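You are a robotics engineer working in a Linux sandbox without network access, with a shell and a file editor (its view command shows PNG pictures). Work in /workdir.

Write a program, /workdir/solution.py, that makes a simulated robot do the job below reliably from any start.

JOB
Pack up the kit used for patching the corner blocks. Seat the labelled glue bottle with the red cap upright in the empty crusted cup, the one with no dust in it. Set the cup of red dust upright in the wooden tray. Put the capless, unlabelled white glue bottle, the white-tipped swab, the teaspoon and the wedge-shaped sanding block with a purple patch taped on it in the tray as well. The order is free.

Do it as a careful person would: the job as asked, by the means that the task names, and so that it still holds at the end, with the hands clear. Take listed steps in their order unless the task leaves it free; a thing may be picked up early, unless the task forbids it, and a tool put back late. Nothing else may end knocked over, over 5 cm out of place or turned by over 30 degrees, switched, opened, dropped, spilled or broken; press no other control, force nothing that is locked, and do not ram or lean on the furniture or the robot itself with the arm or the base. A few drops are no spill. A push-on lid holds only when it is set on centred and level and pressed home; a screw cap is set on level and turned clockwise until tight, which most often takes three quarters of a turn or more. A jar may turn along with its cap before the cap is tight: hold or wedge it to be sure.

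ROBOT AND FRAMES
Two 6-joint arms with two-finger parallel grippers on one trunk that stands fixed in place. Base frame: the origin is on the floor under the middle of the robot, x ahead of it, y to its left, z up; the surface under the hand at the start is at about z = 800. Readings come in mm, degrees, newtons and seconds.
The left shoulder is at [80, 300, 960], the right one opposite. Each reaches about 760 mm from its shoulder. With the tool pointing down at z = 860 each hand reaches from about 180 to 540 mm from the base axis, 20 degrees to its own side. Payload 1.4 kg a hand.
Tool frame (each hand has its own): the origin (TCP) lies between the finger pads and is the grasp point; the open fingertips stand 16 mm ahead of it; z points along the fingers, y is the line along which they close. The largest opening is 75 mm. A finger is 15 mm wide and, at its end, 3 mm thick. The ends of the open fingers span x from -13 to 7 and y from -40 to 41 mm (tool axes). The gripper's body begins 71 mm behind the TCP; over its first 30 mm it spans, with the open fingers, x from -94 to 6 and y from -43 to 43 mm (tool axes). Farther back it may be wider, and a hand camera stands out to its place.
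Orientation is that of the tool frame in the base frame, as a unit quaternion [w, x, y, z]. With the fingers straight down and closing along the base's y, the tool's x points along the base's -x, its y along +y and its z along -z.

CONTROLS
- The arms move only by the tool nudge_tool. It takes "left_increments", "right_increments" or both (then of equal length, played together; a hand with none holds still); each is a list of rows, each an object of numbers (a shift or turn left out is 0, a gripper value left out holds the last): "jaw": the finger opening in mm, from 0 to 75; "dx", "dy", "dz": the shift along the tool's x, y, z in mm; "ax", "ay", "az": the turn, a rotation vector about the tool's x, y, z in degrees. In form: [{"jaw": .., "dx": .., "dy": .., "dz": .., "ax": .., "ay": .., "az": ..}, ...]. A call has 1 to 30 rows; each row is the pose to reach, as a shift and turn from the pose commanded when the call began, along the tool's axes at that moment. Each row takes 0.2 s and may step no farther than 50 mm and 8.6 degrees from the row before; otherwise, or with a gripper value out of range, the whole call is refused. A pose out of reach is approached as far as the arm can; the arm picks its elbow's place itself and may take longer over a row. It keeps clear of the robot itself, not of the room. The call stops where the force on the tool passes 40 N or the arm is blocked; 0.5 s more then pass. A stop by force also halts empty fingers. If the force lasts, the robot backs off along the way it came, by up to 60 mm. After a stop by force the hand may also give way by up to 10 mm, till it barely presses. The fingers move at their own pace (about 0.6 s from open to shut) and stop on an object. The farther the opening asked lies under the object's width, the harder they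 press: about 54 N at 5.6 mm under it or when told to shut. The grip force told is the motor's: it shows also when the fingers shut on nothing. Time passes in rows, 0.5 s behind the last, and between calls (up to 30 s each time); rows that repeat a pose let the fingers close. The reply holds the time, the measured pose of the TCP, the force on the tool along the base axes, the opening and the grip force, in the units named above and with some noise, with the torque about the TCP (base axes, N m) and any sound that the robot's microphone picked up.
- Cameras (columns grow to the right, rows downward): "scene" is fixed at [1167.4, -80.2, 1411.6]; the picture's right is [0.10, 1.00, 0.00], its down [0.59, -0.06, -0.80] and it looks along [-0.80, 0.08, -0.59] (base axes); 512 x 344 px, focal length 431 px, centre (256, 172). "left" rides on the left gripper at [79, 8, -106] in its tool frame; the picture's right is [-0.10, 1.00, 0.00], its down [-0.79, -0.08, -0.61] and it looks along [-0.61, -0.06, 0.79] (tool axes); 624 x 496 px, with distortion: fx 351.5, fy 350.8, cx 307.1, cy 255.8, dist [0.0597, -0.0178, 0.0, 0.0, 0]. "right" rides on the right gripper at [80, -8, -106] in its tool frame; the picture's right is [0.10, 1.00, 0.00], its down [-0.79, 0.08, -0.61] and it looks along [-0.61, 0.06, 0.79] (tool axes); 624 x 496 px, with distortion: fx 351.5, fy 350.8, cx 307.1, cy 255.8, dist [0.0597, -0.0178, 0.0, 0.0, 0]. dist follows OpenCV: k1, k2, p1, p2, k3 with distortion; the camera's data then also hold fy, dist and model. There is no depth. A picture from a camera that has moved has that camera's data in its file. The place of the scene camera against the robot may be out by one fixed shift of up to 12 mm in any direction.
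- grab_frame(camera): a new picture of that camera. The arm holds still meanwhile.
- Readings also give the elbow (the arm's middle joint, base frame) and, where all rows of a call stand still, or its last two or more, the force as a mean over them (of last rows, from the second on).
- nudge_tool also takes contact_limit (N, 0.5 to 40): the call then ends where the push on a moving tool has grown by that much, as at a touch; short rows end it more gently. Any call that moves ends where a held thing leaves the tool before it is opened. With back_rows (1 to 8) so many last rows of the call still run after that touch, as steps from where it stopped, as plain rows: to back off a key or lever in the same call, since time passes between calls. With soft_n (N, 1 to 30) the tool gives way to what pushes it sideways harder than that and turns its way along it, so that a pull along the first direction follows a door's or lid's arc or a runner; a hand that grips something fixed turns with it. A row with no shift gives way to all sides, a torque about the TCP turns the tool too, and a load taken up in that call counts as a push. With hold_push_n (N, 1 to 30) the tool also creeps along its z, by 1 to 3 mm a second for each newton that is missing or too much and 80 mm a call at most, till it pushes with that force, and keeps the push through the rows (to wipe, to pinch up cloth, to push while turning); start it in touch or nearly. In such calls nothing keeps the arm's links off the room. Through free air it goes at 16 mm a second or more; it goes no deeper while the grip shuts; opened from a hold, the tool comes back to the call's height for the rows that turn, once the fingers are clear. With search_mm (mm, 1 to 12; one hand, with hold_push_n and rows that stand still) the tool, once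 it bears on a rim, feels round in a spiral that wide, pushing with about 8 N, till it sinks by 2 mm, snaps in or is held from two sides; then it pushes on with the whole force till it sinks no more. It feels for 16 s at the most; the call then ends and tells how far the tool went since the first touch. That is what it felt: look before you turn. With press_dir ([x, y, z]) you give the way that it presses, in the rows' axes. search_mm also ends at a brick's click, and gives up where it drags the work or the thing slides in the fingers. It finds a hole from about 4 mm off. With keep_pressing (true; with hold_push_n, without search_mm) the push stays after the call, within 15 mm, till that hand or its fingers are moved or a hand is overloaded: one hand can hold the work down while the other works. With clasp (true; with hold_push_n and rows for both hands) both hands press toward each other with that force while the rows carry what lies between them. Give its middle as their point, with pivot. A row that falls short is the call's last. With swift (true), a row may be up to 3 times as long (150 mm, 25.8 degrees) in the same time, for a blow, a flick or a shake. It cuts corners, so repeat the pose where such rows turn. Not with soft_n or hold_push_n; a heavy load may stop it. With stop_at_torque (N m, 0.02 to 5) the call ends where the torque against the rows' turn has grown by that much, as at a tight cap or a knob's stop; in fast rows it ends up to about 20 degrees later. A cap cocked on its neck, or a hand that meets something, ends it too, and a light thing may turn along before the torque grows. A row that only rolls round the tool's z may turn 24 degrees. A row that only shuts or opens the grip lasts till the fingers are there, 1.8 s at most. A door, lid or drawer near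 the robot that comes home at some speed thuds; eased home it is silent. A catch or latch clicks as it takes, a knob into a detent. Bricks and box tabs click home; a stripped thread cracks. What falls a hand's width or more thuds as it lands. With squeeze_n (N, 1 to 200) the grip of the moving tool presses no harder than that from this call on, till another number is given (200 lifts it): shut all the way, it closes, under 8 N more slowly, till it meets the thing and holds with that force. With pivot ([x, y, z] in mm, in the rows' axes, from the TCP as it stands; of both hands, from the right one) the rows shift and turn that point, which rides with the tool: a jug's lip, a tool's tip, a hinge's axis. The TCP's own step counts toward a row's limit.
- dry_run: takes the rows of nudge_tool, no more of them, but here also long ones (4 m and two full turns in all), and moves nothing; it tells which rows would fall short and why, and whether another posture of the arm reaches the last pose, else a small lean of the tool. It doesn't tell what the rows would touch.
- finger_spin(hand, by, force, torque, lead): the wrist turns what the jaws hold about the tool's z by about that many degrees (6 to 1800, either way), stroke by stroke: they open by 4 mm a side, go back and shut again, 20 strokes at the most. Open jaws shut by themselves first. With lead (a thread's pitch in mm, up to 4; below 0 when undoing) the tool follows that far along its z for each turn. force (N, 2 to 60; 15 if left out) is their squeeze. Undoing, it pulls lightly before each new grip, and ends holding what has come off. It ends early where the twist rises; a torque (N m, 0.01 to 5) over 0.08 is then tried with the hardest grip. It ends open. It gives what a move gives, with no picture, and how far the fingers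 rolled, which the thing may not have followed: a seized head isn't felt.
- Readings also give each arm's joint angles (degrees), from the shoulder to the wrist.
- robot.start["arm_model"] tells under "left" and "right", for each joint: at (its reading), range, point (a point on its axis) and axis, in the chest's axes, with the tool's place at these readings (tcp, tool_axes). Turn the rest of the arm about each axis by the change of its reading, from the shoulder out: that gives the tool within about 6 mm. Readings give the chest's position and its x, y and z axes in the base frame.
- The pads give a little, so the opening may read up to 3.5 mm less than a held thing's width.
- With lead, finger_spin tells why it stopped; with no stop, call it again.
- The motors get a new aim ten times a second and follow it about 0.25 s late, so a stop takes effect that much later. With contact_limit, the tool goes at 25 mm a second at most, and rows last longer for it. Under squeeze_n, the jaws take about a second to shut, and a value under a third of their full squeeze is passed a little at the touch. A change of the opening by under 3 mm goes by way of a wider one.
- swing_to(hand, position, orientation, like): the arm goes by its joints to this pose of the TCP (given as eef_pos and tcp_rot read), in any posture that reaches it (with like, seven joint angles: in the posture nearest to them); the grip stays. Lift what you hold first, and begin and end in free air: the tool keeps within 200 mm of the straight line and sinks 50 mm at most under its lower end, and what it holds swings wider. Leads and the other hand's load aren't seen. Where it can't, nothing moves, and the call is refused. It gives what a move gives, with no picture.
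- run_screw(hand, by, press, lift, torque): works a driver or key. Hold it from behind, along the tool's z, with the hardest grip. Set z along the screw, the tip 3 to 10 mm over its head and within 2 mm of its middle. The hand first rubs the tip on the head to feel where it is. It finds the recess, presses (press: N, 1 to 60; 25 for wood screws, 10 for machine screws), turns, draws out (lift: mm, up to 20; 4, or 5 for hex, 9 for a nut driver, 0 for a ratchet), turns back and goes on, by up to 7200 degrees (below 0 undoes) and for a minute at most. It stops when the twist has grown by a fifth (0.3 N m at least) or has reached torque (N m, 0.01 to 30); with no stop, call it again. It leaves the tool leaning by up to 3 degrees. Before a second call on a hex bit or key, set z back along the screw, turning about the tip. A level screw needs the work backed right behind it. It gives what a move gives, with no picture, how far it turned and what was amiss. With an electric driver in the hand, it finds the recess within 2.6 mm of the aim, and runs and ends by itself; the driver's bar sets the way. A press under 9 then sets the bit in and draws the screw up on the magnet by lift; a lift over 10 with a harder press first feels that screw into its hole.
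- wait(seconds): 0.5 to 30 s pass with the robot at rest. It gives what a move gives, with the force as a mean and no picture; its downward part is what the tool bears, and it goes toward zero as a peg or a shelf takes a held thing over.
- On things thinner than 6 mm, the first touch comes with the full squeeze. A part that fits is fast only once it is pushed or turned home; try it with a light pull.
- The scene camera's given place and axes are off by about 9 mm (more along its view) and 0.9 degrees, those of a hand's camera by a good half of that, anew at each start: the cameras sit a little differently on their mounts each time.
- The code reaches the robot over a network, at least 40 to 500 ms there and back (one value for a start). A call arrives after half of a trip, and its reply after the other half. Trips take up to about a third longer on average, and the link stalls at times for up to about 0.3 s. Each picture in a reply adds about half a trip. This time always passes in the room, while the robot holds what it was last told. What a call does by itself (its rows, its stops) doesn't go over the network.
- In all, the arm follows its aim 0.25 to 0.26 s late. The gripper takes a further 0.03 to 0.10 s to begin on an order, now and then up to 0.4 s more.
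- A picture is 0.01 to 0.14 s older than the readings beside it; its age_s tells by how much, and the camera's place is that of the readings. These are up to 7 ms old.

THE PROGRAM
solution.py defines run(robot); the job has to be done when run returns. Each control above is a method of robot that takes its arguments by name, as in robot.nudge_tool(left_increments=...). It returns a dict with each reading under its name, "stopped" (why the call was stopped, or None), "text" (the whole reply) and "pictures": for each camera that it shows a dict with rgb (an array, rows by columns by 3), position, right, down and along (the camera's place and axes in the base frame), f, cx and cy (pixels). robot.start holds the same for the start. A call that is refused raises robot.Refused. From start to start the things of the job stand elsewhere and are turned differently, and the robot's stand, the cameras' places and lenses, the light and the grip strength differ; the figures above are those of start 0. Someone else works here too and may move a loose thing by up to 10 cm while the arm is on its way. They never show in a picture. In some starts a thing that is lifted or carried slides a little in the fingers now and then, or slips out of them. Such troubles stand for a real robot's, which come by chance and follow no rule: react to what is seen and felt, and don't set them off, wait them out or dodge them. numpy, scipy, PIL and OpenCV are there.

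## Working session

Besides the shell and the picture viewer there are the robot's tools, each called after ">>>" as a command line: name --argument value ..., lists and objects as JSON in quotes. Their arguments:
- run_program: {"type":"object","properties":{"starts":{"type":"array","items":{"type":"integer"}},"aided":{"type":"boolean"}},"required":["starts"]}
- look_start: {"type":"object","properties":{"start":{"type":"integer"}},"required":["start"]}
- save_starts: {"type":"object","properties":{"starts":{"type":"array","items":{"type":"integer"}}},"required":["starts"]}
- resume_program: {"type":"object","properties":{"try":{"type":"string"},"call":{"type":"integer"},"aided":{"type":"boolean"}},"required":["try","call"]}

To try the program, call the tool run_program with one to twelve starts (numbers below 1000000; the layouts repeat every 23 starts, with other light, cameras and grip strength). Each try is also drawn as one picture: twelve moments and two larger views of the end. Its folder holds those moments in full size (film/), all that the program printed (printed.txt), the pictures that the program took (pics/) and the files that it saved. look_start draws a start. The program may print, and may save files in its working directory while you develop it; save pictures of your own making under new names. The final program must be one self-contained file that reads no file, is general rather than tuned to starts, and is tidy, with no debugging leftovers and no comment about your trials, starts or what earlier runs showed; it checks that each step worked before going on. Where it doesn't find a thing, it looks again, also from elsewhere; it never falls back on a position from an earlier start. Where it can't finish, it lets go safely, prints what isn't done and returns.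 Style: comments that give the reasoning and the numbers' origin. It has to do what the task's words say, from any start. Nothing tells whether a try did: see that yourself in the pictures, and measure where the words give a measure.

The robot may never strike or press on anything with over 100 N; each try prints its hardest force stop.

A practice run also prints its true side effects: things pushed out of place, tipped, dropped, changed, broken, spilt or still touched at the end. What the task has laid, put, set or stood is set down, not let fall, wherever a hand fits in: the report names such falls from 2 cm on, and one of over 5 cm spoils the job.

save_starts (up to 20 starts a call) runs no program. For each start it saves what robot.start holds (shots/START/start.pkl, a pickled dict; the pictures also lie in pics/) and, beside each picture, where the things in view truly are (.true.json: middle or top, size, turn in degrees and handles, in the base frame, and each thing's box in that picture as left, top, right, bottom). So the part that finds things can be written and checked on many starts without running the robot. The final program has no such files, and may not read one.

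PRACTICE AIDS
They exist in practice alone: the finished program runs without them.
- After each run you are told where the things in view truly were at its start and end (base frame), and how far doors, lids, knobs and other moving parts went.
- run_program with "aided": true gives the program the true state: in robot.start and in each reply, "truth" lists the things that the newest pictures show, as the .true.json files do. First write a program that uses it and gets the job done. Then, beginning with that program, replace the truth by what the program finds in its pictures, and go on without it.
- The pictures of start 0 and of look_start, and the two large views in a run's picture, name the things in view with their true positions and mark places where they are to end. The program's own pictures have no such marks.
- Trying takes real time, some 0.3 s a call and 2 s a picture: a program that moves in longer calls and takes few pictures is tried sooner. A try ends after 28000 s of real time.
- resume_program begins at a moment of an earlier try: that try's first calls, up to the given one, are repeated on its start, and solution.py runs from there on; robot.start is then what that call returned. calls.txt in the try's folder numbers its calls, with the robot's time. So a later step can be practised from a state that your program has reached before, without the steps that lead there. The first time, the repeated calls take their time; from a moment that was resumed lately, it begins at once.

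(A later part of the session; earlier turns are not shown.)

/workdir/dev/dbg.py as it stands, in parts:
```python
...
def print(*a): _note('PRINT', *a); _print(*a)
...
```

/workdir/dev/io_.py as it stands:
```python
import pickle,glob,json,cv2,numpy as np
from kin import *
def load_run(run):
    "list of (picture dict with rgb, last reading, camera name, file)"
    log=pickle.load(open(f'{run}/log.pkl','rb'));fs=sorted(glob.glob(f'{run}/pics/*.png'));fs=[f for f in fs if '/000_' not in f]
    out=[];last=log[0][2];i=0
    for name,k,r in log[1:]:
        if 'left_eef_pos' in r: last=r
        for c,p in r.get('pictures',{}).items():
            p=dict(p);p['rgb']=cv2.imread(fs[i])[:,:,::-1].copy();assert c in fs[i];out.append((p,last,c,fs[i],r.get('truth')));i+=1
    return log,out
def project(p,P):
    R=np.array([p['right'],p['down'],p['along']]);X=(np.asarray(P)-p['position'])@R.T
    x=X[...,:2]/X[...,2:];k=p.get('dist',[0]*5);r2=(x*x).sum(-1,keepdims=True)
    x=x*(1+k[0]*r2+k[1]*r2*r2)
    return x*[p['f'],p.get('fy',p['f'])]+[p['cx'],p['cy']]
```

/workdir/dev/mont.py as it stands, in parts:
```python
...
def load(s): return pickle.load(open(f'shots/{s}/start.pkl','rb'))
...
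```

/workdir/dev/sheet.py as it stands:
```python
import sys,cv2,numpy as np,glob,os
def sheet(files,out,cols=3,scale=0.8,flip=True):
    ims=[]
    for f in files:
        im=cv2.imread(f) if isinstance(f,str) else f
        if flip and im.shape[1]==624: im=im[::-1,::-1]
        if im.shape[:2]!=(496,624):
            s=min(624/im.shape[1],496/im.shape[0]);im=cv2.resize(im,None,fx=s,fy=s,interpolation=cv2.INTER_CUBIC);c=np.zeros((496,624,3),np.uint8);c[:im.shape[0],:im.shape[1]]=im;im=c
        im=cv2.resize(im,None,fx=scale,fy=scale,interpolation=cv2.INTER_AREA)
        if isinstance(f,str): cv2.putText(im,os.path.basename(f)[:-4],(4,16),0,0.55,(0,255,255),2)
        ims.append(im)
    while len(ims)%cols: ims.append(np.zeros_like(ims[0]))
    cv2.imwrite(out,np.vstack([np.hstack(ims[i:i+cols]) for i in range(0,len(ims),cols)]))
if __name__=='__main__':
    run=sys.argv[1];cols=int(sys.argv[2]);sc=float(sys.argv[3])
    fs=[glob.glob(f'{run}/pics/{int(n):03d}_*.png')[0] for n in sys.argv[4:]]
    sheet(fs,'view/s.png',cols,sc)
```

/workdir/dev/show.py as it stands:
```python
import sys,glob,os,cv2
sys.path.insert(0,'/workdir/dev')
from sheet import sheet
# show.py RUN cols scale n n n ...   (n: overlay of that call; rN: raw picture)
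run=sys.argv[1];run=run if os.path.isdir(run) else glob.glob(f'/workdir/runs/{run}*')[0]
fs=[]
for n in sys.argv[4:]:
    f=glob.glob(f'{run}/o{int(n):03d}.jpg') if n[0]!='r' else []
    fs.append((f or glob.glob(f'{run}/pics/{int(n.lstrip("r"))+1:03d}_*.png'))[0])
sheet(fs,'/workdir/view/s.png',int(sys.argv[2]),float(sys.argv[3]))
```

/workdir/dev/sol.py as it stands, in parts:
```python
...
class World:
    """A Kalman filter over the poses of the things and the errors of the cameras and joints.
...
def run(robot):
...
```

```bash
cd /workdir && cat runs/007_start21/notes.txt | cut -c1-220; ls runs/007_start21 | head -60; cat dev/t_world.py dev/t_plan.py; ls dev
```

```text
  1   glide l [398. 303. 975.] err [-1.   0.3 -0.1] lag [-0.  -0.2 -0.7  0.4 -0.  -0. ] Fz -3.6 op 75.1
  2   glide r [ 331. -533.  977.] err [-0.6  0.5  4.6] lag [-0.1  0.4  0.1 -0.3  0.1 -0.1] Fz -2.8 op 75.1
  3   glide l [ 174.  545. 1030.] err [-0.1 -0.9  0.2] lag [ 0.1 -0.6  0.5 -0.5 -0.  -0.3] Fz 4.0 op 75.1
  4   glide r [ 174. -545. 1030.] err [ 0.6 -1.5 -0.4] lag [-0.4 -0.9  0.6 -0.1  0.   0.2] Fz 3.4 op 75.1
  5   stand tray [430.   9. 800.]
  5   stand empty cup [601. -95. 800.]
  5   stand dust cup [576. 161. 800.]
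  5   stand labelled bottle [ 523. -293.  800.]
  5   stand capless bottle [431. 208. 800.]
  5   stand sanding block [516. 301. 800.]
  5   stand swab [ 435. -165.  800.]
  5   stand teaspoon [ 423. -291.  800.]
  5 look s corr 10.4 0.1 T0.67 C0.51 D0.57/25 L0.66/17 B0.63/28 K0.53/27 W0.67/22 S0.57/16
  6   glide r [ 332. -204.  990.] err [ 0.2 -0.3 -0.8] lag [ 0.4 -0.7  0.4 -0.2 -0.1  0.3] Fz 1.5 op 75.1
  7 look r corr 2.2 4.7 T0.69/7 C0.59/6 D0.62/10 L0.61/4 K0.61/10 W0.81/5 S0.59/2
  7 PICK r swab 0.1 along=0 height=0 tilt=19 opening=36 roll=8 pitch=-1 turn=37 over=-1 rise=68 retreat=14 u=-47 v=0 heading=1 flip=-0 up=70 back=26
  8   glide r [ 399. -165.  887.] err [-1.2 -2.  -3. ] lag [ 0.4  0.4  0.3 -0.4 -0.3 -0.1] Fz 0.8 op 75.1
  9 look r corr 1.8 0.3 T0.70/7 C0.55/6 L0.53/3 K0.72/9 W0.81/5 S0.63/3
 10   grip 36 -> 36.0 0.1
 11   glide r [ 414. -159.  842.] err [-1.9  0.2 -2.2] lag [-0.   0.6  0.2 -0.3  0.1  0.4] Fz 1.9 op 36.0
 12 look r corr 1.5 0.2 W0.78/5
 13   glide r [ 423. -156.  818.] err [-0.4 -1.4 -0.5] lag [-0.1  0.8 -0.9 -0.1 -0.1  0. ] Fz 2.5 op 36.0
 16   settle r [ 423. -156.  818.] err [-1.6 -1.7 -0.3] lag [-0.  -0.5 -0.   0.6  0.2 -0.1] Fz -3.2 op 36.0
 17 look r corr 2.4 0.3 W0.76/6
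 18   grip 0 -> 3.4 24.6
 19   glide r [ 399. -166.  888.] err [-1.5 -0.9 -0. ] lag [-0.  -0.4 -0.9  0.4  0.1 -0. ] Fz -3.7 op 3.4
 20 look r corr 1.8 0.4 T0.67/8 L0.49/2 K0.71/11 W*0.90/5(dz1 tilt 3 vs 10) S0.60/4
 20 REST r swab 0.0 roll=8 pitch=1 turn=43 over=-0 rise=70 retreat=16 u=-47 v=0
 21   glide r [382.  13. 895.] err [-0.3 -0.3 -1.2] lag [ 0.2  0.8 -0.9  0.5  0.4 -0.2] Fz -1.5 op 3.1
 22 look r corr 2.2 0.9 T0.54/8 D0.67/11 K0.62/12 W*0.60/10(dz1 tilt 9 vs 18)
 23   glide r [383.  14. 836.] err [-2.2 -0.7 -1.7] lag [-0.3  0.9 -0.3 -0.   0.4 -0.5] Fz 2.4 op 3.4
 24 look r corr 0.0 0.0 
 27   settle r [383.  14. 834.] err [1.7 0.4 0.9] lag [-0.2  0.6 -0.7  0.4 -0.1  0.3] Fz 2.0 op 3.4
 28   glide r [383.  14. 821.] err [-0.6  0.5  3.3] lag [-0.1  1.4 -0.  -0.1  0.3 -0.2] Fz 3.4 op 3.4
 29 look r corr 0.0 0.0 
 30   grip 15 -> 15.3 0.0
 30   stand swab [378.  18. 808.]
 31   glide r [379.  -2. 895.] err [ 0.3 -0.5 -0.4] lag [-0.1 -0.8 -0.4  0.2  0.1 -0.1] Fz -0.1 op 15.3
 32   grip 75 -> 74.5 0.0
 33 look r corr 0.0 0.0 
 34   glide r [ 306. -285.  990.] err [-0.4 -0.4 -0.2] lag [-0.2 -0.3  0.   0.6 -0.2  0.4] Fz 2.9 op 74.5
 35 look r corr 1.7 0.5 T0.67/8 D0.63/11 L0.52/3 W0.00/16 S0.61/4
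 35 PICK r teaspoon 0.1 along=4 height=2 tilt=19 opening=35 roll=1 pitch=-0 turn=-7 over=-1 rise=68 retreat=17 u=-24 v=15 heading=7 flip=-1 up=72 back=23
 36   glide r [ 397. -266.  891.] err [-2.3 -0.7 -0.9] lag [ 0.1  0.5  0.7 -0.9 -0.3  0.3] Fz 2.3 op 74.5
 37 look r corr 3.6 0.4 L0.56/3 S0.55/4
 38   grip 35 -> 35.7 0.0
 39   glide r [ 410. -275.  844.] err [-1.4 -0.7 -2. ] lag [-0.1  0.4  0.5 -0.6  0.4 -0.2] Fz 2.4 op 35.7
 40   stand teaspoon [ 416. -280.  800.]
 40 look r corr 0.0 0.0 S0.38/5
 41   glide r [ 396. -267.  889.] err [-1.3  0.8 -1.6] lag [ 0.  -0.7 -0.9  0.6 -0.2  0. ] Fz -2.6 op 35.7
 41 PICK r teaspoon 0.1 along=6 height=2 tilt=21 opening=36 roll=-1 pitch=-0 turn=-14 over=-0 rise=70 retreat=16 u=-24 v=15 heading=-5 flip=-1 up=67 back=24
 42   glide r [ 398. -267.  887.] err [-1.2 -0.1 -1.2] lag [-0.2 -0.1  0.  -0.  -0.3  0.2] Fz -0.9 op 74.5
 43 look r corr 1.7 0.2 L0.56/4 S0.56/7
 44   grip 36 -> 35.7 0.0
 45   glide r [ 413. -277.  843.] err [-1.8  0.1 -1. ] lag [-0.3  0.8  0.3 -0.4  0.3 -0.2] Fz 4.1 op 35.7
 46   stand teaspoon [ 416. -281.  800.]
 46 look r corr 0.0 0.0 S0.38/6
 47   glide r [ 399. -268.  886.] err [-1.   0.1 -0.7] lag [ 0.2 -0.6 -0.7  0.4 -0.4  0.4] Fz -1.7 op 35.7
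 47 PICK r teaspoon 0.1 along=6 height=2 tilt=20 opening=35 roll=3 pitch=0 turn=-6 over=-1 rise=70 retreat=18 u=-25 v=15 heading=-1 flip=-0 up=70 back=26
 48   glide r [ 397. -267.  890.] err [-1.2  1.1 -0.2] lag [ 0.1 -0.4 -0.7  0.5  0.1  0.1] Fz -2.6 op 74.5
 49 look r corr 1.6 0.5 L0.53/3 S0.56/5
 50   grip 35 -> 35.7 0.0
 51   glide r [ 410. -276.  844.] err [-1.6 -0.2 -2.5] lag [-0.1  0.5  0.3 -0.2  0.1  0. ] Fz 2.8 op 35.7
 52   stand teaspoon [ 416. -280.  800.]
 52 look r corr 0.0 0.0 S0.38/5
 53   glide r [ 395. -266.  888.] err [-0.9 -0.8 -1.3] lag [ 0.3 -0.8 -0.6  0.3 -0.3  0.4] Fz -4.0 op 35.7
 53 PICK r teaspoon 0.1 along=5 height=2 tilt=20 opening=36 roll=1 pitch=-0 turn=-9 over=-1 rise=69 retreat=14 u=-24 v=15 heading=-7 flip=-1 up=67 back=24
 54   glide r [ 398. -266.  887.] err [-1.6 -1.  -2.4] lag [-0.1  0.3 -0.5  0.1 -0.1  0.5] Fz -0.1 op 74.5
 55 look r corr 2.4 0.3 L0.54/4 S0.55/3
 56   grip 36 -> 35.7 0.0
 57   glide r [ 409. -274.  843.] err [-1.  -1.1 -1.8] lag [-0.1  0.4  0.6 -0.6  0.4 -0.2] Fz 1.6 op 35.7
 58   stand teaspoon [ 417. -280.  800.]
 58 look r corr 0.0 0.0 S0.38/6
 59   glide r [ 395. -267.  885.] err [-1.3 -0.2  0.3] lag [ 0.2 -0.4 -0.8  0.3 -0.3  0.3] Fz -2.5 op 35.7
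 59 PRINT the teaspoon could not be picked up
 60   glide r [ 406. -287.  990.] err [-0.9 -1.7 -2.5] lag [-0.   0.7 -0.8  0.4  0.5 -0.2] Fz -4.1 op 74.5
 61 look r corr 1.6 0.6 C0.63/7 L0.60/4 S0.67/2
 61 PICK r labelled bottle 0.0 along=-0 height=92 tilt=40 opening=50 roll=0 pitch=-0 turn=4 over=0 rise=70 retreat=14 u=-0 v=-0 heading=-2 flip=0 up=71 back=26
 62   glide r [ 491. -283.  963.] err [-0.4  0.8 -1.9] lag [-0.1  0.7  0.2 -0.3  0.   0.1] Fz 2.8 op 74.5
 63 look r corr 2.3 0.5 C0.54/7 L0.59/4
 64   grip 50 -> 49.6 0.0
 65   glide r [ 508. -283.  917.] err [-2.1  0.3 -2.3] lag [-0.3  0.7  0.1 -0.4  0.5 -0.3] Fz 0.8 op 49.6
 66 look r corr 2.8 0.2 C0.51/7 L0.54/4
 67   glide r [ 517. -283.  892.] err [-2.   0.3 -2.4] lag [-0.4  0.7  0.1 -0.3  0.6 -0.3] Fz 2.8 op 49.6
 70   settle r [ 517. -283.  892.] err [-2.8 -0.4 -0.6] lag [ 0.2 -0.7  0.4 -0.4 -0.2  0.3] Fz -1.4 op 49.6
 71   stand labelled bottle [ 513. -281.  800.]
 71 look r corr 0.7 0.2 C0.53/7 L0.38/1
 72   grip 0 -> 11.9 18.5
 73   glide r [ 488. -282.  963.] err [-3.   0.1 -2.3] lag [ 0.1 -0.2 -1.5  0.7  0.2  0.2] Fz -2.4 op 11.9
 74 look r corr 1.2 0.4 C0.55/6 L*0.33/2(dz0 tilt 0 vs 2)
 74 REST r labelled bottle 0.0 roll=-0 pitch=-0 turn=-0 over=-1 rise=70 retreat=15 u=-0 v=-0
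 75   glide r [591. -86. 965.] err [-1.2 -0.7 -1.7] lag [ 0.2  0.5 -0.3 -0.3  0.2 -0.2] Fz -2.3 op 11.9
 76 look r corr 3.4 0.2 C0.51/6 L*0.32/6(dz-3 tilt 1 vs 1)
 77   glide r [592. -86. 908.] err [-2.  -0.1 -0.5] lag [ 0.   0.8  0.4 -0.8  0.   0.1] Fz 1.2 op 11.9
 78 look r corr 0.8 0.4 C0.52/5 L*0.35/6(dz-3 tilt 1 vs 1)
 81   settle r [592. -85. 906.] err [-0.9 -2.8 -4.8] lag [ 0.  -1.1 -1.1  0.6 -0.4  0. ] Fz -2.6 op 11.9
 82   glide r [592. -85. 893.] err [-1.3  0.7  0.6] lag [ 0.1  0.7 -0.  -0.1 -0.3  0.4] Fz 2.8 op 11.9
 83 look r corr 1.1 0.2 C0.50/5 L*0.26/5(dz-2 tilt 0 vs 1)
 84   grip 23 -> 22.8 0.1
 84   stand labelled bottle [589. -83. 803.]
 85   glide r [576. -89. 963.] err [-0.5 -1.2 -1.7] lag [ 0.2 -0.3 -1.5  1.1 -0.1  0.2] Fz -4.0 op 22.8
 86   grip 75 -> 75.1 0.0
 87 look r corr 1.3 0.1 C0.39/5 L0.48/6
 89   glide r [ 174. -545. 1030.] err [-0.4 -0.3 -0.3] lag [-0.1  0.8  0.2 -0.3  0.1  0.1] Fz 0.9 op 75.1
 90   glide l [393. 312. 990.] err [ 1.5  1.7 -0.3] lag [-0.5  0.4 -0.2 -0.3  0.5 -0.1] Fz -0.1 op 75.1
 91 look l corr 7.5 1.6 D0.61/8 B0.63/7 K0.63/10
 91 PICK l sanding block 0.1 along=0 height=22 tilt=22 opening=59 roll=-0 pitch=-1 turn=-27 over=-1 rise=73 retreat=16 u=24 v=-42 heading=-4 flip=-1 up=70 back=22
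 92   glide l [499. 335. 892.] err [-0.9 -0.1 -0.7] lag [ 0.1  0.5 -0.4  0.1 -0.1  0.1] Fz -1.5 op 75.1
 93 look l corr 11.9 1.5 T0.74/4 D0.59/5 B0.73/7 K0.68/8
 94   grip 59 -> 59.2 0.0
 95   glide l [499. 322. 847.] err [-1.9  2.2 -3.1] lag [-0.4  0.6  0.1 -0.1 -0.3 -0.5] Fz 1.6 op 59.2
 96 look l corr 1.4 0.3 K0.51/8
 97   glide l [501. 315. 822.] err [-1.9 -0.1 -1.4] lag [-0.2  0.6  0.3 -0.5  0.4 -0.5] Fz 1.4 op 59.2
100   settle l [501. 315. 822.] err [-0.1 -0.5 -1.6] lag [-0.2  0.6  0.4 -0.2  0.5  0. ] Fz 0.4 op 59.2
101 look l corr 0.8 0.0 K0.44/8
102   grip 0 -> 30.6 16.2
103   glide l [495. 336. 892.] err [-2.6  0.  -1.7] lag [ 0.2 -0.7 -0.9  0.2 -0.1  0.3] Fz -2.2 op 30.6
104 look l corr 1.2 0.7 D0.59/4 B0.68/6 K*0.33/5(dz-1 tilt 1 vs 1)
104 REST l sanding block 0.0 roll=1 pitch=0 turn=-29 over=-1 rise=71 retreat=15 u=24 v=-43
105   glide l [447. -26. 901.] err [-2.4  0.8 -2. ] lag [-0.1  0.3 -0.1 -0.2  0.3 -0. ] Fz -1.8 op 30.6
106 look l corr 9.4 1.3 T0.61/2 C0.49/1 K*0.33/2(dz-1 tilt 2 vs 2) W0.71/2 S0.57/3
107   glide l [446. -24. 842.] err [-3.9 -0.5  1.1] lag [-0.   1.1  0.1 -0.6 -0.1  0. ] Fz 1.5 op 30.6
108 look l corr 1.6 0.2 T0.67/2 K*0.33/2(dz-1 tilt 1 vs 1) W0.71/2 S0.53/3
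111   settle l [446. -24. 840.] err [-1. -0.  1.] lag [-0.1 -1.1 -0.3 -0.  -0.3  0.2] Fz -2.9 op 30.6
112   glide l [446. -24. 827.] err [-0.1  1.7  1.4] lag [-0.   0.8  0.7 -1.  -0.  -0.4] Fz 2.0 op 30.6
113 look l corr 1.0 0.3 K*0.32/2(dz-1 tilt 1 vs 0) W0.70/3 S0.52/2
114   grip 42 -> 41.5 0.1
114   stand sanding block [444. -23. 808.]
115   glide l [435. -13. 899.] err [ 0.2 -0.  -0.3] lag [ 0.1 -1.2  0.2 -0.2 -0.3  0.4] Fz -1.9 op 41.5
116   grip 75 -> 74.5 0.1
117 look l corr 2.4 0.6 T0.66/2 C0.52/1 K0.65/2 S0.60/3
118   glide l [306. 250. 990.] err [-1.3 -0.9  1.6] lag [ 0.3 -0.4  0.3  0.3  0.2 -0.2] Fz -0.7 op 74.5
119 look l corr 2.2 0.5 T0.70/2 D0.49/2 B0.59/2 K0.70/2
119 PICK l capless bottle 0.4 along=0 height=44 tilt=35 opening=60 roll=0 pitch=1 turn=43 over=0 rise=75 retreat=13 u=46 v=-1 heading=10 flip=-1 up=71 back=23
120   glide l [391. 229. 915.] err [-2.3  3.1 -2.8] lag [-0.7  0.8 -0.  -0.3  0.6 -0.8] Fz 2.1 op 74.5
121 look l corr 2.7 0.7 T0.77/2 C0.31/1 D0.50/2 L0.41/2 B0.48/3
122   grip 60 -> 59.5 0.0
123   glide l [406. 228. 869.] err [-1.5  0.9 -2.3] lag [-0.2  0.6  0.3 -0.4  0.2  0.2] Fz 3.1 op 59.5
124 look l corr 0.6 0.1 C0.42/1 D0.46/1 B0.24/3
125   glide l [390. 229. 913.] err [1.5 0.3 1.3] lag [-0.4 -0.9 -0.   0.1  0.5 -0.3] Fz -3.4 op 59.5
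125 PICK l capless bottle 0.4 along=0 height=44 tilt=37 opening=60 roll=0 pitch=0 turn=55 over=0 rise=73 retreat=11 u=45 v=-3 heading=15 flip=-1 up=70 back=34
126   glide l [380. 226. 914.] err [-1.7  2.  -3.6] lag [-0.4  0.6 -1.1 -0.   0.4 -0.6] Fz -1.3 op 74.5
127 look l corr 1.7 0.3 T0.78/2 C0.40/1 D0.55/2 B0.46/3
128   grip 60 -> 59.5 0.1
129   glide l [402. 227. 868.] err [-1.9  0.2 -3.3] lag [ 0.3  0.2  0.5 -0.7 -0.5  0.4] Fz 2.1 op 59.5
130 look l corr 1.0 0.3 D0.55/1 B0.22/3
131   glide l [378. 224. 910.] err [1.3 0.7 0.2] lag [-0.5 -0.7 -0.5  0.6  0.6 -0.6] Fz -2.8 op 59.5
131 PICK l capless bottle 0.3 along=0 height=44 tilt=38 opening=60 roll=-0 pitch=0 turn=40 over=0 rise=67 retreat=14 u=50 v=-2 heading=1 flip=-1 up=69 back=32
132   glide l [383. 233. 912.] err [-0.  -0.7 -1.3] lag [ 0.3  0.5  0.5 -0.3 -0.3  0.4] Fz 3.3 op 74.5
133 look l corr 0.4 0.1 T0.75/2 C0.42/1 D0.43/1 L0.40/2 B0.46/3 K0.64/2
134   grip 60 -> 60.5 0.1
135   glide l [403. 229. 867.] err [-2.   0.4 -2. ] lag [-0.2  0.6  0.4 -0.7  0.4 -0.2] Fz 1.4 op 60.5
136 look l corr 0.9 0.2 T0.76/2 C0.40/1 D0.35/2 L0.29/1 B0.18/3
137   glide l [381. 234. 910.] err [ 0.6 -0.1  2. ] lag [-0.2 -0.4 -0.4  0.3  0.3 -0.3] Fz -2.5 op 60.5
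137 PICK l capless bottle 0.3 along=0 height=44 tilt=36 opening=62 roll=-0 pitch=-0 turn=46 over=0 rise=74 retreat=18 u=48 v=-2 heading=12 flip=0 up=71 back=26
138   glide l [388. 227. 914.] err [ 0.4  0.4 -1.9] lag [-0.4  0.4 -0.6  0.7  0.6 -0.7] Fz -1.5 op 74.5
139 look l corr 1.2 0.3 T0.77/2 C0.37/1 D0.53/2 L0.46/1 B0.48/3
140   grip 62 -> 61.5 0.1
141   glide l [405. 227. 868.] err [-1.7 -1.7 -3.3] lag [ 0.5  0.2  0.4 -0.4 -0.4  0.4] Fz 1.6 op 61.5
142 look l corr 1.1 0.4 C0.36/1 D0.51/1 B0.22/3
143   glide l [386. 224. 911.] err [ 0.9 -1.4 -0.1] lag [-0.1 -1.  -0.3  0.4  0.4 -0. ] Fz -2.7 op 61.5
143 PRINT the capless bottle could not be picked up
144   glide l [450. 207. 990.] err [ 0.2  1.2 -2.3] lag [-0.   0.4 -0.5  0.4 -0.1  0.4] Fz -3.5 op 74.5
145 look l corr 1.3 0.4 T0.73/2 C0.55/1 D0.64/2 L0.52/1 B0.54/3 K0.62/1
145 PICK l dust cup 0.7 along=-2 height=59 tilt=46 opening=26 roll=-0 pitch=-0 turn=-41 over=-0 rise=69 retreat=17 u=31 v=50 heading=2 flip=-0 up=68 back=29
146   glide l [520. 155. 927.] err [ 0.4  1.3 -2.1] lag [-0.4  0.4  0.6 -0.5  0.5 -0.4] Fz 1.6 op 74.5
147 look l corr 3.6 0.4 C0.43/1 D0.53/2 L0.50/1
148   grip 26 -> 26.5 0.0
149   glide l [539. 151. 883.] err [1.3 1.1 1.2] lag [-0.   0.9 -0.8  0.2 -0.   0.2] Fz 0.5 op 26.5
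150 look l corr 0.7 0.1 C0.33/1 D0.50/2
151   glide l [549. 149. 859.] err [-0.3 -0.9  0.5] lag [ 0.1  0.9 -0.8 -0.  -0.2  0.4] Fz 1.5 op 26.5
151   settle l [549. 149. 859.] err [-0.3 -0.9  0.5] lag [ 0.1  0.9 -0.8 -0.  -0.2  0.4] Fz 1.5 op 26.5
152 look l corr 0.4 0.6 C0.41/2 D0.48/2
153   grip 0 -> 5.4 28.6
154   glide l [520. 154. 926.] err [-1.   0.3 -2. ] lag [-0.2 -0.9 -0.4 -0.   0.4 -0.3] Fz -1.6 op 5.4
155 look l corr 0.5 0.2 C0.44/2 D*0.48/6(dz-2 tilt 6 vs 3) L0.46/1
155 REST l dust cup 0.0 roll=-0 pitch=0 turn=12 over=0 rise=70 retreat=14 u=31 v=51
156   glide l [436.  41. 939.] err [-3.3  2.3 -4.3] lag [-0.3  0.8 -0.2 -0.5  0.6 -0.1] Fz 1.5 op 5.4
157 look l corr 0.8 0.7 T0.64/1 C0.40/2 D*0.46/3(dz-1 tilt 2 vs 4) L0.49/1 K0.58/1
158   glide l [438.  41. 880.] err [-3.6  0.1 -4.7] lag [ 0.3  0.4  0.2 -0.6 -0.   0. ] Fz 1.1 op 5.4
159 look l corr 0.9 0.2 T0.56/1 C0.36/2 D*0.39/2(dz-0 tilt 1 vs 1) K0.48/1
161   settle l [439.  41. 878.] err [ 1.  -0.6 -0.5] lag [ 0.2 -0.9 -0.3 -0.7  0.1 -0. ] Fz -2.3 op 5.4
162   glide l [439.  41. 865.] err [ 1.4 -0.9  3.5] lag [-0.2  1.1  0.3  0.3  0.2 -0.2] Fz 3.4 op 5.4
163 look l corr 0.5 0.2 T0.56/1 C0.30/2 D*0.41/2(dz-0 tilt 1 vs 2) K0.42/1
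164   grip 14 -> 14.3 0.0
164   stand dust cup [453.  70. 808.]
165   glide l [428.  44. 939.] err [ 0.3  0.7 -0.3] lag [-0.4 -0.7 -0.5  0.3  0.5 -0.2] Fz -1.8 op 14.3
166   grip 75 -> 74.5 0.0
167 look l corr 2.0 0.2 T0.62/1 C0.39/2 D0.43/5 L0.41/2 K0.62/1
168   glide l [ 174.  545. 1030.] err [ 2.   0.  -2.2] lag [ 0.1  0.2 -0.8  0.6 -0.1  0.5] Fz -0.8 op 74.5
169 look s corr 3.2 0.2 T0.65 C0.55 D0.59/4 L0.48/2 B0.65/2 K0.67/1 W0.45/4 S0.58/4
169 cpu 77 clock 328.1
calls.txt
film
film.png
log.pkl
notes.txt
o005.jpg
o007.jpg
o009.jpg
o012.jpg
o017.jpg
o020.jpg
o022.jpg
o024.jpg
o029.jpg
o033.jpg
o035.jpg
o037.jpg
o040.jpg
o043.jpg
o046.jpg
o049.jpg
o052.jpg
o055.jpg
o058.jpg
o061.jpg
o063.jpg
o066.jpg
o071.jpg
o074.jpg
o076.jpg
o078.jpg
o083.jpg
o087.jpg
o091.jpg
o093.jpg
o096.jpg
o101.jpg
o104.jpg
o106.jpg
o108.jpg
o113.jpg
o117.jpg
o119.jpg
o121.jpg
o124.jpg
o127.jpg
o130.jpg
o133.jpg
o136.jpg
o139.jpg
o142.jpg
o145.jpg
o147.jpg
o150.jpg
o152.jpg
o155.jpg
o157.jpg
o159.jpg
o163.jpg
o167.jpg
from u import *
from io_ import load_run
class Fake:
    def grab_frame(s,camera): return {'pictures':{camera:s.p}}
def true_things(tr):
    return {NAMES[t['name']]:frame((t['centre'][0],t['centre'][1],800),(0,0,t['yaw'])) for t in tr if t['name'] in NAMES and 'centre' in t and 'size' in t}
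AB={TRAY:'T',CUP:'C',DUST:'D',CAPPED:'L',BARE:'B',BLOCK:'K',SWAB:'W',SPOON:'S'}
def job(run):
    log,pics=load_run(run);G={}
    for l in log[::-1]:
        if l[2].get('truth'): G.update(true_things(l[2]['truth']))
    F={r['f'][-14:]:r for r in pickle.load(open(run+'/fit.pkl','rb'))[1]}
    r=Fake();r.start=log[0][2];w=World(r);out=[run]
    for p,last,c,f,tr in pics:
        w.read(last);r.p=p;t=time.time();pre=w.camera(c);sc=w.look(c);d=to_six(inv(pre)@w.camera(c))
        e=' '.join('%s%.2f/%.0f'%(AB[n],s,norm(w.pose(n)[:2,3]-G[n][:2,3]) if n in G else -1) for n,s in sc.items())
        out.append('%s %.1fs corr %4.1f %3.1f  %s'%(f.split('/')[-1][:5],time.time()-t,norm(d[:3]),norm(d[3:]),e))
    for h in SIDE: out.append(f"{h} {w.calibrated[h]} {w.error[w.block[h,'joints']]} {w.error[w.block[h,'mount']]}")
    return '\n'.join(out)
if __name__=='__main__':
    from multiprocessing import Pool
    print('\n'.join(Pool(2).map(job,sys.argv[1:])))
from u import *
AB={TRAY:'T',CUP:'C',DUST:'D',CAPPED:'L',BARE:'B',BLOCK:'K',SWAB:'W',SPOON:'S'}
class Fake: pass
def make(s):
    things=pickle.load(open(f'shots/{s}/fit.pkl','rb'))[0];things={OLD[k]:v for k,v in things.items()}
    r=Fake();r.start=pickle.load(open(f'shots/{s}/start.pkl','rb'));w=World(r)
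    for n in PARTS:
        if n in things: w.stand(n,things[n],2)
    return w
ORDER=[(SWAB,'right'),(SPOON,'right'),(CAPPED,'right'),(BLOCK,'left'),(BARE,'left'),(DUST,'left')]
def job(s):
    w=make(s);out='%2d '%s;t=time.time();C=[]
    for n,h in ORDER:
        if n not in w.anchor: out+=AB[n]+' -- ';C.append(np.nan);continue
        c,v=plan_pick(w,h,n);g=grip_pose(w,h,n,v);P=rest_pose(w,h,n,g,v);rc=rest_cost(w,h,n,g,v)
        out+='%s %4.1f/%4.1f t%2.0f (%3.0f,%3.0f) | '%(AB[n],c,rc,v['tilt'],v['u'],v['v']);w.stand(n,P,2);C.append(c)
    return out+'%.0fs'%(time.time()-t),C
if __name__=='__main__':
    from multiprocessing import Pool
    R=Pool(2).map(job,range(23));print('\n'.join(r[0] for r in R));C=np.array([r[1] for r in R]);print(np.nanmedian(C,0),np.nanmax(C,0))
__pycache__
camfit.py
col.pkl
colstat.py
dbg.py
fingerfit.py
fitshots.py
io_.py
kin.py
mont.py
mv.py
ov.py
search.pkl
shapefit.py
sheet.py
show.py
sol.py
t_joint.py
t_plan.py
t_rival.py
t_search.py
t_world.py
tips.py
u.py
v.py
```

View /workdir/start0/pics/000_scene.png

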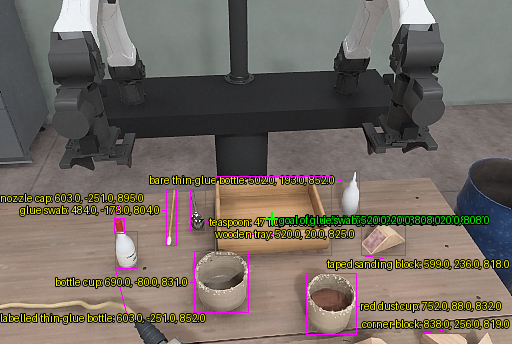

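```bash
cd /workdir && python3 dev/show.py 007 4 0.62 24 33 40 74 83 104 124 136 150 155 163 169 && cat dev/io_.py dev/t_search.py dev/colstat.py
```

```text
import pickle,glob,json,cv2,numpy as np
from kin import *
def load_run(run):
    "list of (picture dict with rgb, last reading, camera name, file)"
    log=pickle.load(open(f'{run}/log.pkl','rb'));fs=sorted(glob.glob(f'{run}/pics/*.png'));fs=[f for f in fs if '/000_' not in f]
    out=[];last=log[0][2];i=0
    for name,k,r in log[1:]:
        if 'left_eef_pos' in r: last=r
        for c,p in r.get('pictures',{}).items():
            p=dict(p);p['rgb']=cv2.imread(fs[i])[:,:,::-1].copy();assert c in fs[i];out.append((p,last,c,fs[i],r.get('truth')));i+=1
    return log,out
def project(p,P):
    R=np.array([p['right'],p['down'],p['along']]);X=(np.asarray(P)-p['position'])@R.T
    x=X[...,:2]/X[...,2:];k=p.get('dist',[0]*5);r2=(x*x).sum(-1,keepdims=True)
    x=x*(1+k[0]*r2+k[1]*r2*r2)
    return x*[p['f'],p.get('fy',p['f'])]+[p['cx'],p['cy']]
from u import *
def err(name,T,G):
    d=norm(T[:2,3]-G[:2,3]);a=np.degrees(np.arctan2(T[1,0],T[0,0])-np.arctan2(G[1,0],G[0,0]))
    m=180 if name in(TRAY,BLOCK) else 360
    return d,0 if name in ROUND else abs((a+m/2)%m-m/2)
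def job(x):
    things,r,p=x;t0=time.time();out={}
    if r['q']<.3 and r['tool'] is not None: return r['f'],out,0
    bl={n:(PARTS[n],T) for n,T in things.items()}
    if r['tool'] is not None: bl['hand']=(hand_parts(r['opening']),r['T']@inv(r['T0'])@r['tool'])
    v=View(p,r['T'],bl)
    if not v.classify(bench_points(things)): return r['f'],out,0
    for n in things:
        def barred(T):
            for m,G in things.items():
                l=(inv(G)@T)[:2,3]
                if m!=n and((abs(l)<(104,84)).all() if m==TRAY else norm(l)<(45 if m in(CUP,DUST) else 22)): return True
            return False
        G=things[n];o=Outline(v,n,G)
        if r['tool'] is not None and (not o.usable or o.share<.4 or o.pixel>1.4): continue
        s,T=search(v,n,(280,-480),(810,450),800,barred)
        s0=climb(v,n,G,np.array([2,2,0,0,0,1.]),3)[0]
        s2,T2=search(v,n,(280,-480),(810,450),800,lambda T:norm(T[:2,3]-G[:2,3])<(110 if n in(SWAB,SPOON,TRAY) else 60) or barred(T))
        out[n]=(s,*(err(n,T,G) if T is not None else (999,0)),s0,s2,o.share)
    return r['f'],out,time.time()-t0
if __name__=='__main__':
  from multiprocessing import Pool
  for pat in sys.argv[1:]:
    L=list(fits(pat))
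    R=Pool(2).map(job,L)
    print('time',np.mean([r[2] for r in R]))
    for n in PARTS:
        A=np.array([r[1][n] for r in R if n in r[1]]);good=(A[:,1]<12)&(A[:,2]<10)
        print('%-16s'%n,good.sum(),len(A),'score',np.percentile(A[good,0],[0,10,50]),'rival',np.percentile(A[:,4],[50,90,100]),'err',np.percentile(A[good,1],[50,100]),np.percentile(A[good,2],[50,100]))
        for r in R:
            if n not in r[1]: continue
            a=r[1][n]
            if not(a[1]<12 and a[2]<10): print('     ',r[0].replace('/pics','')[5:-4],np.array(a))
import sys; sys.path.insert(0,'dev')
from camfit import *
import glob,collections
np.set_printoptions(suppress=True,linewidth=200,precision=2)
rng=np.random.default_rng(0)
def surf(part,n):
    h=ConvexHull(part.points);tri=part.points[h.simplices];A=np.linalg.norm(np.cross(tri[:,1]-tri[:,0],tri[:,2]-tri[:,0]),axis=1)
    i=rng.choice(len(A),n,p=A/A.sum());w=rng.dirichlet([1,1,1],n);return (tri[i]*w[:,:,None]).sum(1),h.equations[i,:3]
EX={'dust cup':('dust',np.c_[rng.uniform(-18,18,(200,2)),np.full(200,39)]),'block':('patch',np.array([(x,y,35.8-(abs(x)-7)*1.03+.1) for x in np.linspace(-37,-16,10) for y in np.linspace(-9,9,8)])),'tray':('floor',np.c_[rng.uniform(-90,90,300),rng.uniform(-70,70,300),np.full(300,8)])}
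out=[]
for f in sorted(glob.glob('shots/*/fit.pkl'))+sorted(glob.glob('runs/006*/fit.pkl')):
    things,res=pickle.load(open(f,'rb'))
    for r in res:
        if r['q']<.36: continue
        p=dict(r['p']);p['rgb']=cv2.imread(r['f'].replace('../',''))[:,:,::-1].copy();view=View(p);Tc=r['T'];eye=Tc[:3,3]
        bl=[(gripper(r['opening']),Tc@inv(view.T)@r['tool'],6)] if r['tool'] is not None else []
        def colours(W,own):
            X=apply(inv(Tc),W);uv=view.pixels(X);k=(X[:,2]>30)&view.inside(uv)&(X[:,2]<(500 if bl else 3000))
            for n,T in things.items():
                for part in SHAPES[n]:
                    if n==own=='dust cup' and W[:,2].std()<.01: continue
                    k&=~part.hides(apply(inv(T),eye),apply(inv(T),W),-.4 if n==own else 2)
            for parts,T,m in bl:
                for part in parts: k&=~part.hides(apply(inv(T),eye),apply(inv(T),W),m)
            return view.sample(view.F,uv[k][None])[0] if k.sum()>8 else None
        t=things['tray'][:3,3];B=colours(np.c_[rng.uniform(-90,200,3000)+t[0],rng.uniform(-450,300,3000)+t[1],np.full(3000,800)],None)
        if B is None: continue
        ref=np.median(B,0);rec={'bench':B-ref,'ref':ref,'cam':r['cam'],'f':r['f']}
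        for n,T in things.items():
            e=apply(inv(T),eye)
            for part in SHAPES[n]:
                P,N=surf(part,300);k=(N*unit(e-P)).sum(1)>(.8 if n=='swab' else .35)
                if part.colour=='hollow' and n=='dust cup': continue
                c=colours(apply(T,P[k]),n) if k.sum()>8 else None
                if c is not None: rec[part.colour]=np.vstack([rec.get(part.colour,np.zeros((0,3))),c-ref])
            if n in EX:
                P=EX[n][1]
                if n=='dust cup':
                    Q=P+(e-P)*((64-39)/(e[2]-39));P=P[np.hypot(Q[:,0],Q[:,1])<27] if e[2]>70 else P[:0]
                c=colours(apply(T,P),n) if len(P)>8 else None
                if c is not None: rec[EX[n][0]]=c-ref
        out.append(rec)
pickle.dump(out,open('dev/col.pkl','wb'))
for cam in ('scene','hand'):
    R=[r for r in out if (r['cam']=='scene')==(cam=='scene')]
    print(cam,len(R),'ref',np.percentile([r['ref'] for r in R],[2,50,98],axis=0).T.round(2).tolist())
    for c in ('bench','tray','floor','cup','hollow','dust','bottle','cap','block','patch','stick','tip','steel'):
        M=np.array([np.median(r[c],0) for r in R if c in r]);S=np.array([np.subtract(*np.percentile(r[c],[84,16],axis=0))/2 for r in R if c in r])
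        print('  %-7s'%c,len(M),'med',np.median(M,0),'between',np.subtract(*np.percentile(M,[84,16],axis=0))/2,'within',np.median(S,0))
```

View /workdir/view/s.png

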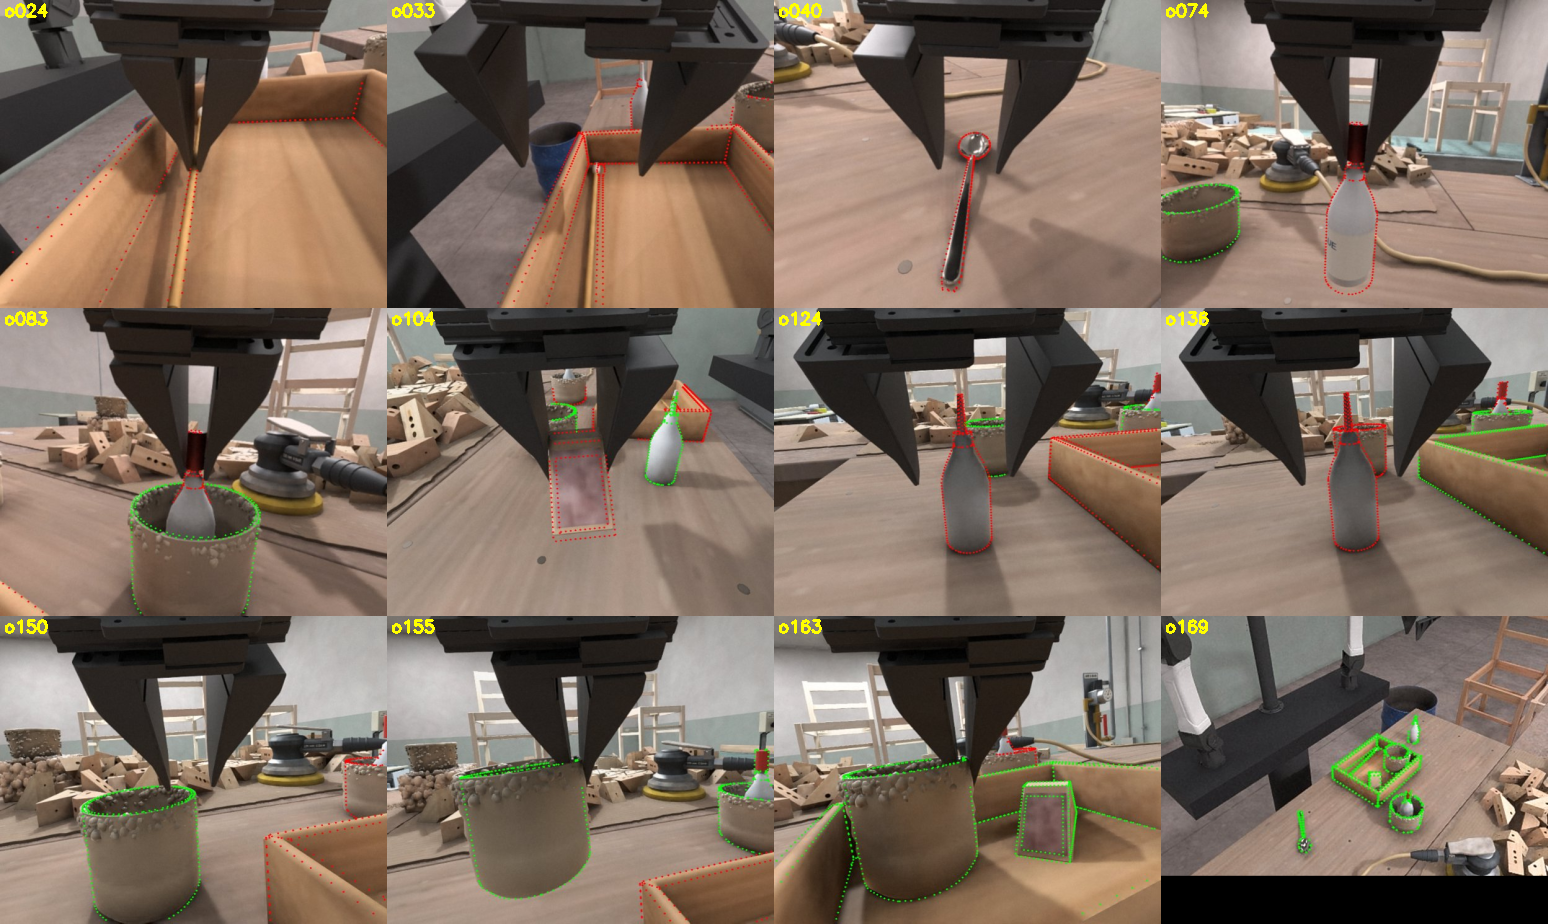

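```bash
cd /workdir && cat > dev/replay_old.py <<'E'
import sys,os,copy
from u import *
run_dir=sys.argv[1]
log=pickle.load(open(run_dir+'/log.pkl','rb'))
class Fake:
    Refused=RuntimeError
    def __init__(s): s.i=0; s.start=log[0][2]
    def __getattr__(s,name):
        def f(**k):
            s.i+=1; n,kk,r=log[s.i]; assert n==name,(s.i,n,name); r=dict(r)
            if name=='grab_frame':
                c=k['camera']; r['pictures']={c:dict(r['pictures'][c],rgb=cv2.imread(f'{run_dir}/pics/{s.i+1:03d}_{c}.png')[:,:,::-1].copy())}
            return r
        return f
R=Fake();S=[];old=World.look
def look(w,cam):
    S.append((R.i+1,cam,copy.deepcopy({k:v for k,v in w.__dict__.items() if k!='robot'})));return old(w,cam)
World.look=look
try: run(R)
except Exception as e: print('ended',repr(e))
pickle.dump(S,open(run_dir+'/snap.pkl','wb'));print(len(S))
E
time python3 dev/replay_old.py runs/007_start21; ls runs/007_start21/pics | head -12
```

```text
ended TypeError("'NoneType' object is not subscriptable")
2
000_left.json
000_left.png
000_right.json
000_right.png
000_scene.json
000_scene.png
006_scene.json
006_scene.png
009_right.json
009_right.png
012_right.json
012_right.png[ WARN:0@5.504] global loadsave.cpp:275 findDecoder imread_('runs/007_start21/pics/008_right.png'): can't open/read file: check file path/integrity

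real	0m5.777s
user	0m5.404s
sys	0m0.252s
```

```bash
cd /workdir && cat >> dev/u.py <<'E'
def run_dir(r): return r if os.path.isdir(r) else sorted(glob.glob(f'/workdir/runs/{r}*'))[0]
def pic_files(run,log):
    fs=[f for f in sorted(glob.glob(f'{run}/pics/*.png'),key=lambda f:int(os.path.basename(f).split('_')[0])) if '/000_' not in f]
    return dict(zip([i for i,l in enumerate(log) if l[0]=='grab_frame'],fs))
E
sed -i "s|cv2.imread(f'{run_dir}/pics/{s.i+1:03d}_{c}.png')|cv2.imread(PF[s.i])|; s|^class Fake:|PF=pic_files(run_dir,log)\nclass Fake:|" dev/replay_old.py
cat > dev/show.py <<'E'
import sys,glob,os,cv2,pickle
sys.path.insert(0,'/workdir/dev')
from sheet import sheet
from u import run_dir,pic_files
# show.py RUN cols scale n n n ...   (n: overlay of that call; rN: raw picture)
run=run_dir(sys.argv[1]);PF=pic_files(run,pickle.load(open(run+'/log.pkl','rb')))
sheet([PF[int(n[1:])] if n[0]=='r' else f'{run}/o{int(n):03d}.jpg' for n in sys.argv[4:]],'/workdir/view/s.png',int(sys.argv[2]),float(sys.argv[3]))
E
time python3 dev/replay_old.py runs/007_start21
```

```text
the teaspoon could not be picked up
the capless bottle could not be picked up
56
real	1m15.807s
user	1m15.290s
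sys	0m0.460s
```

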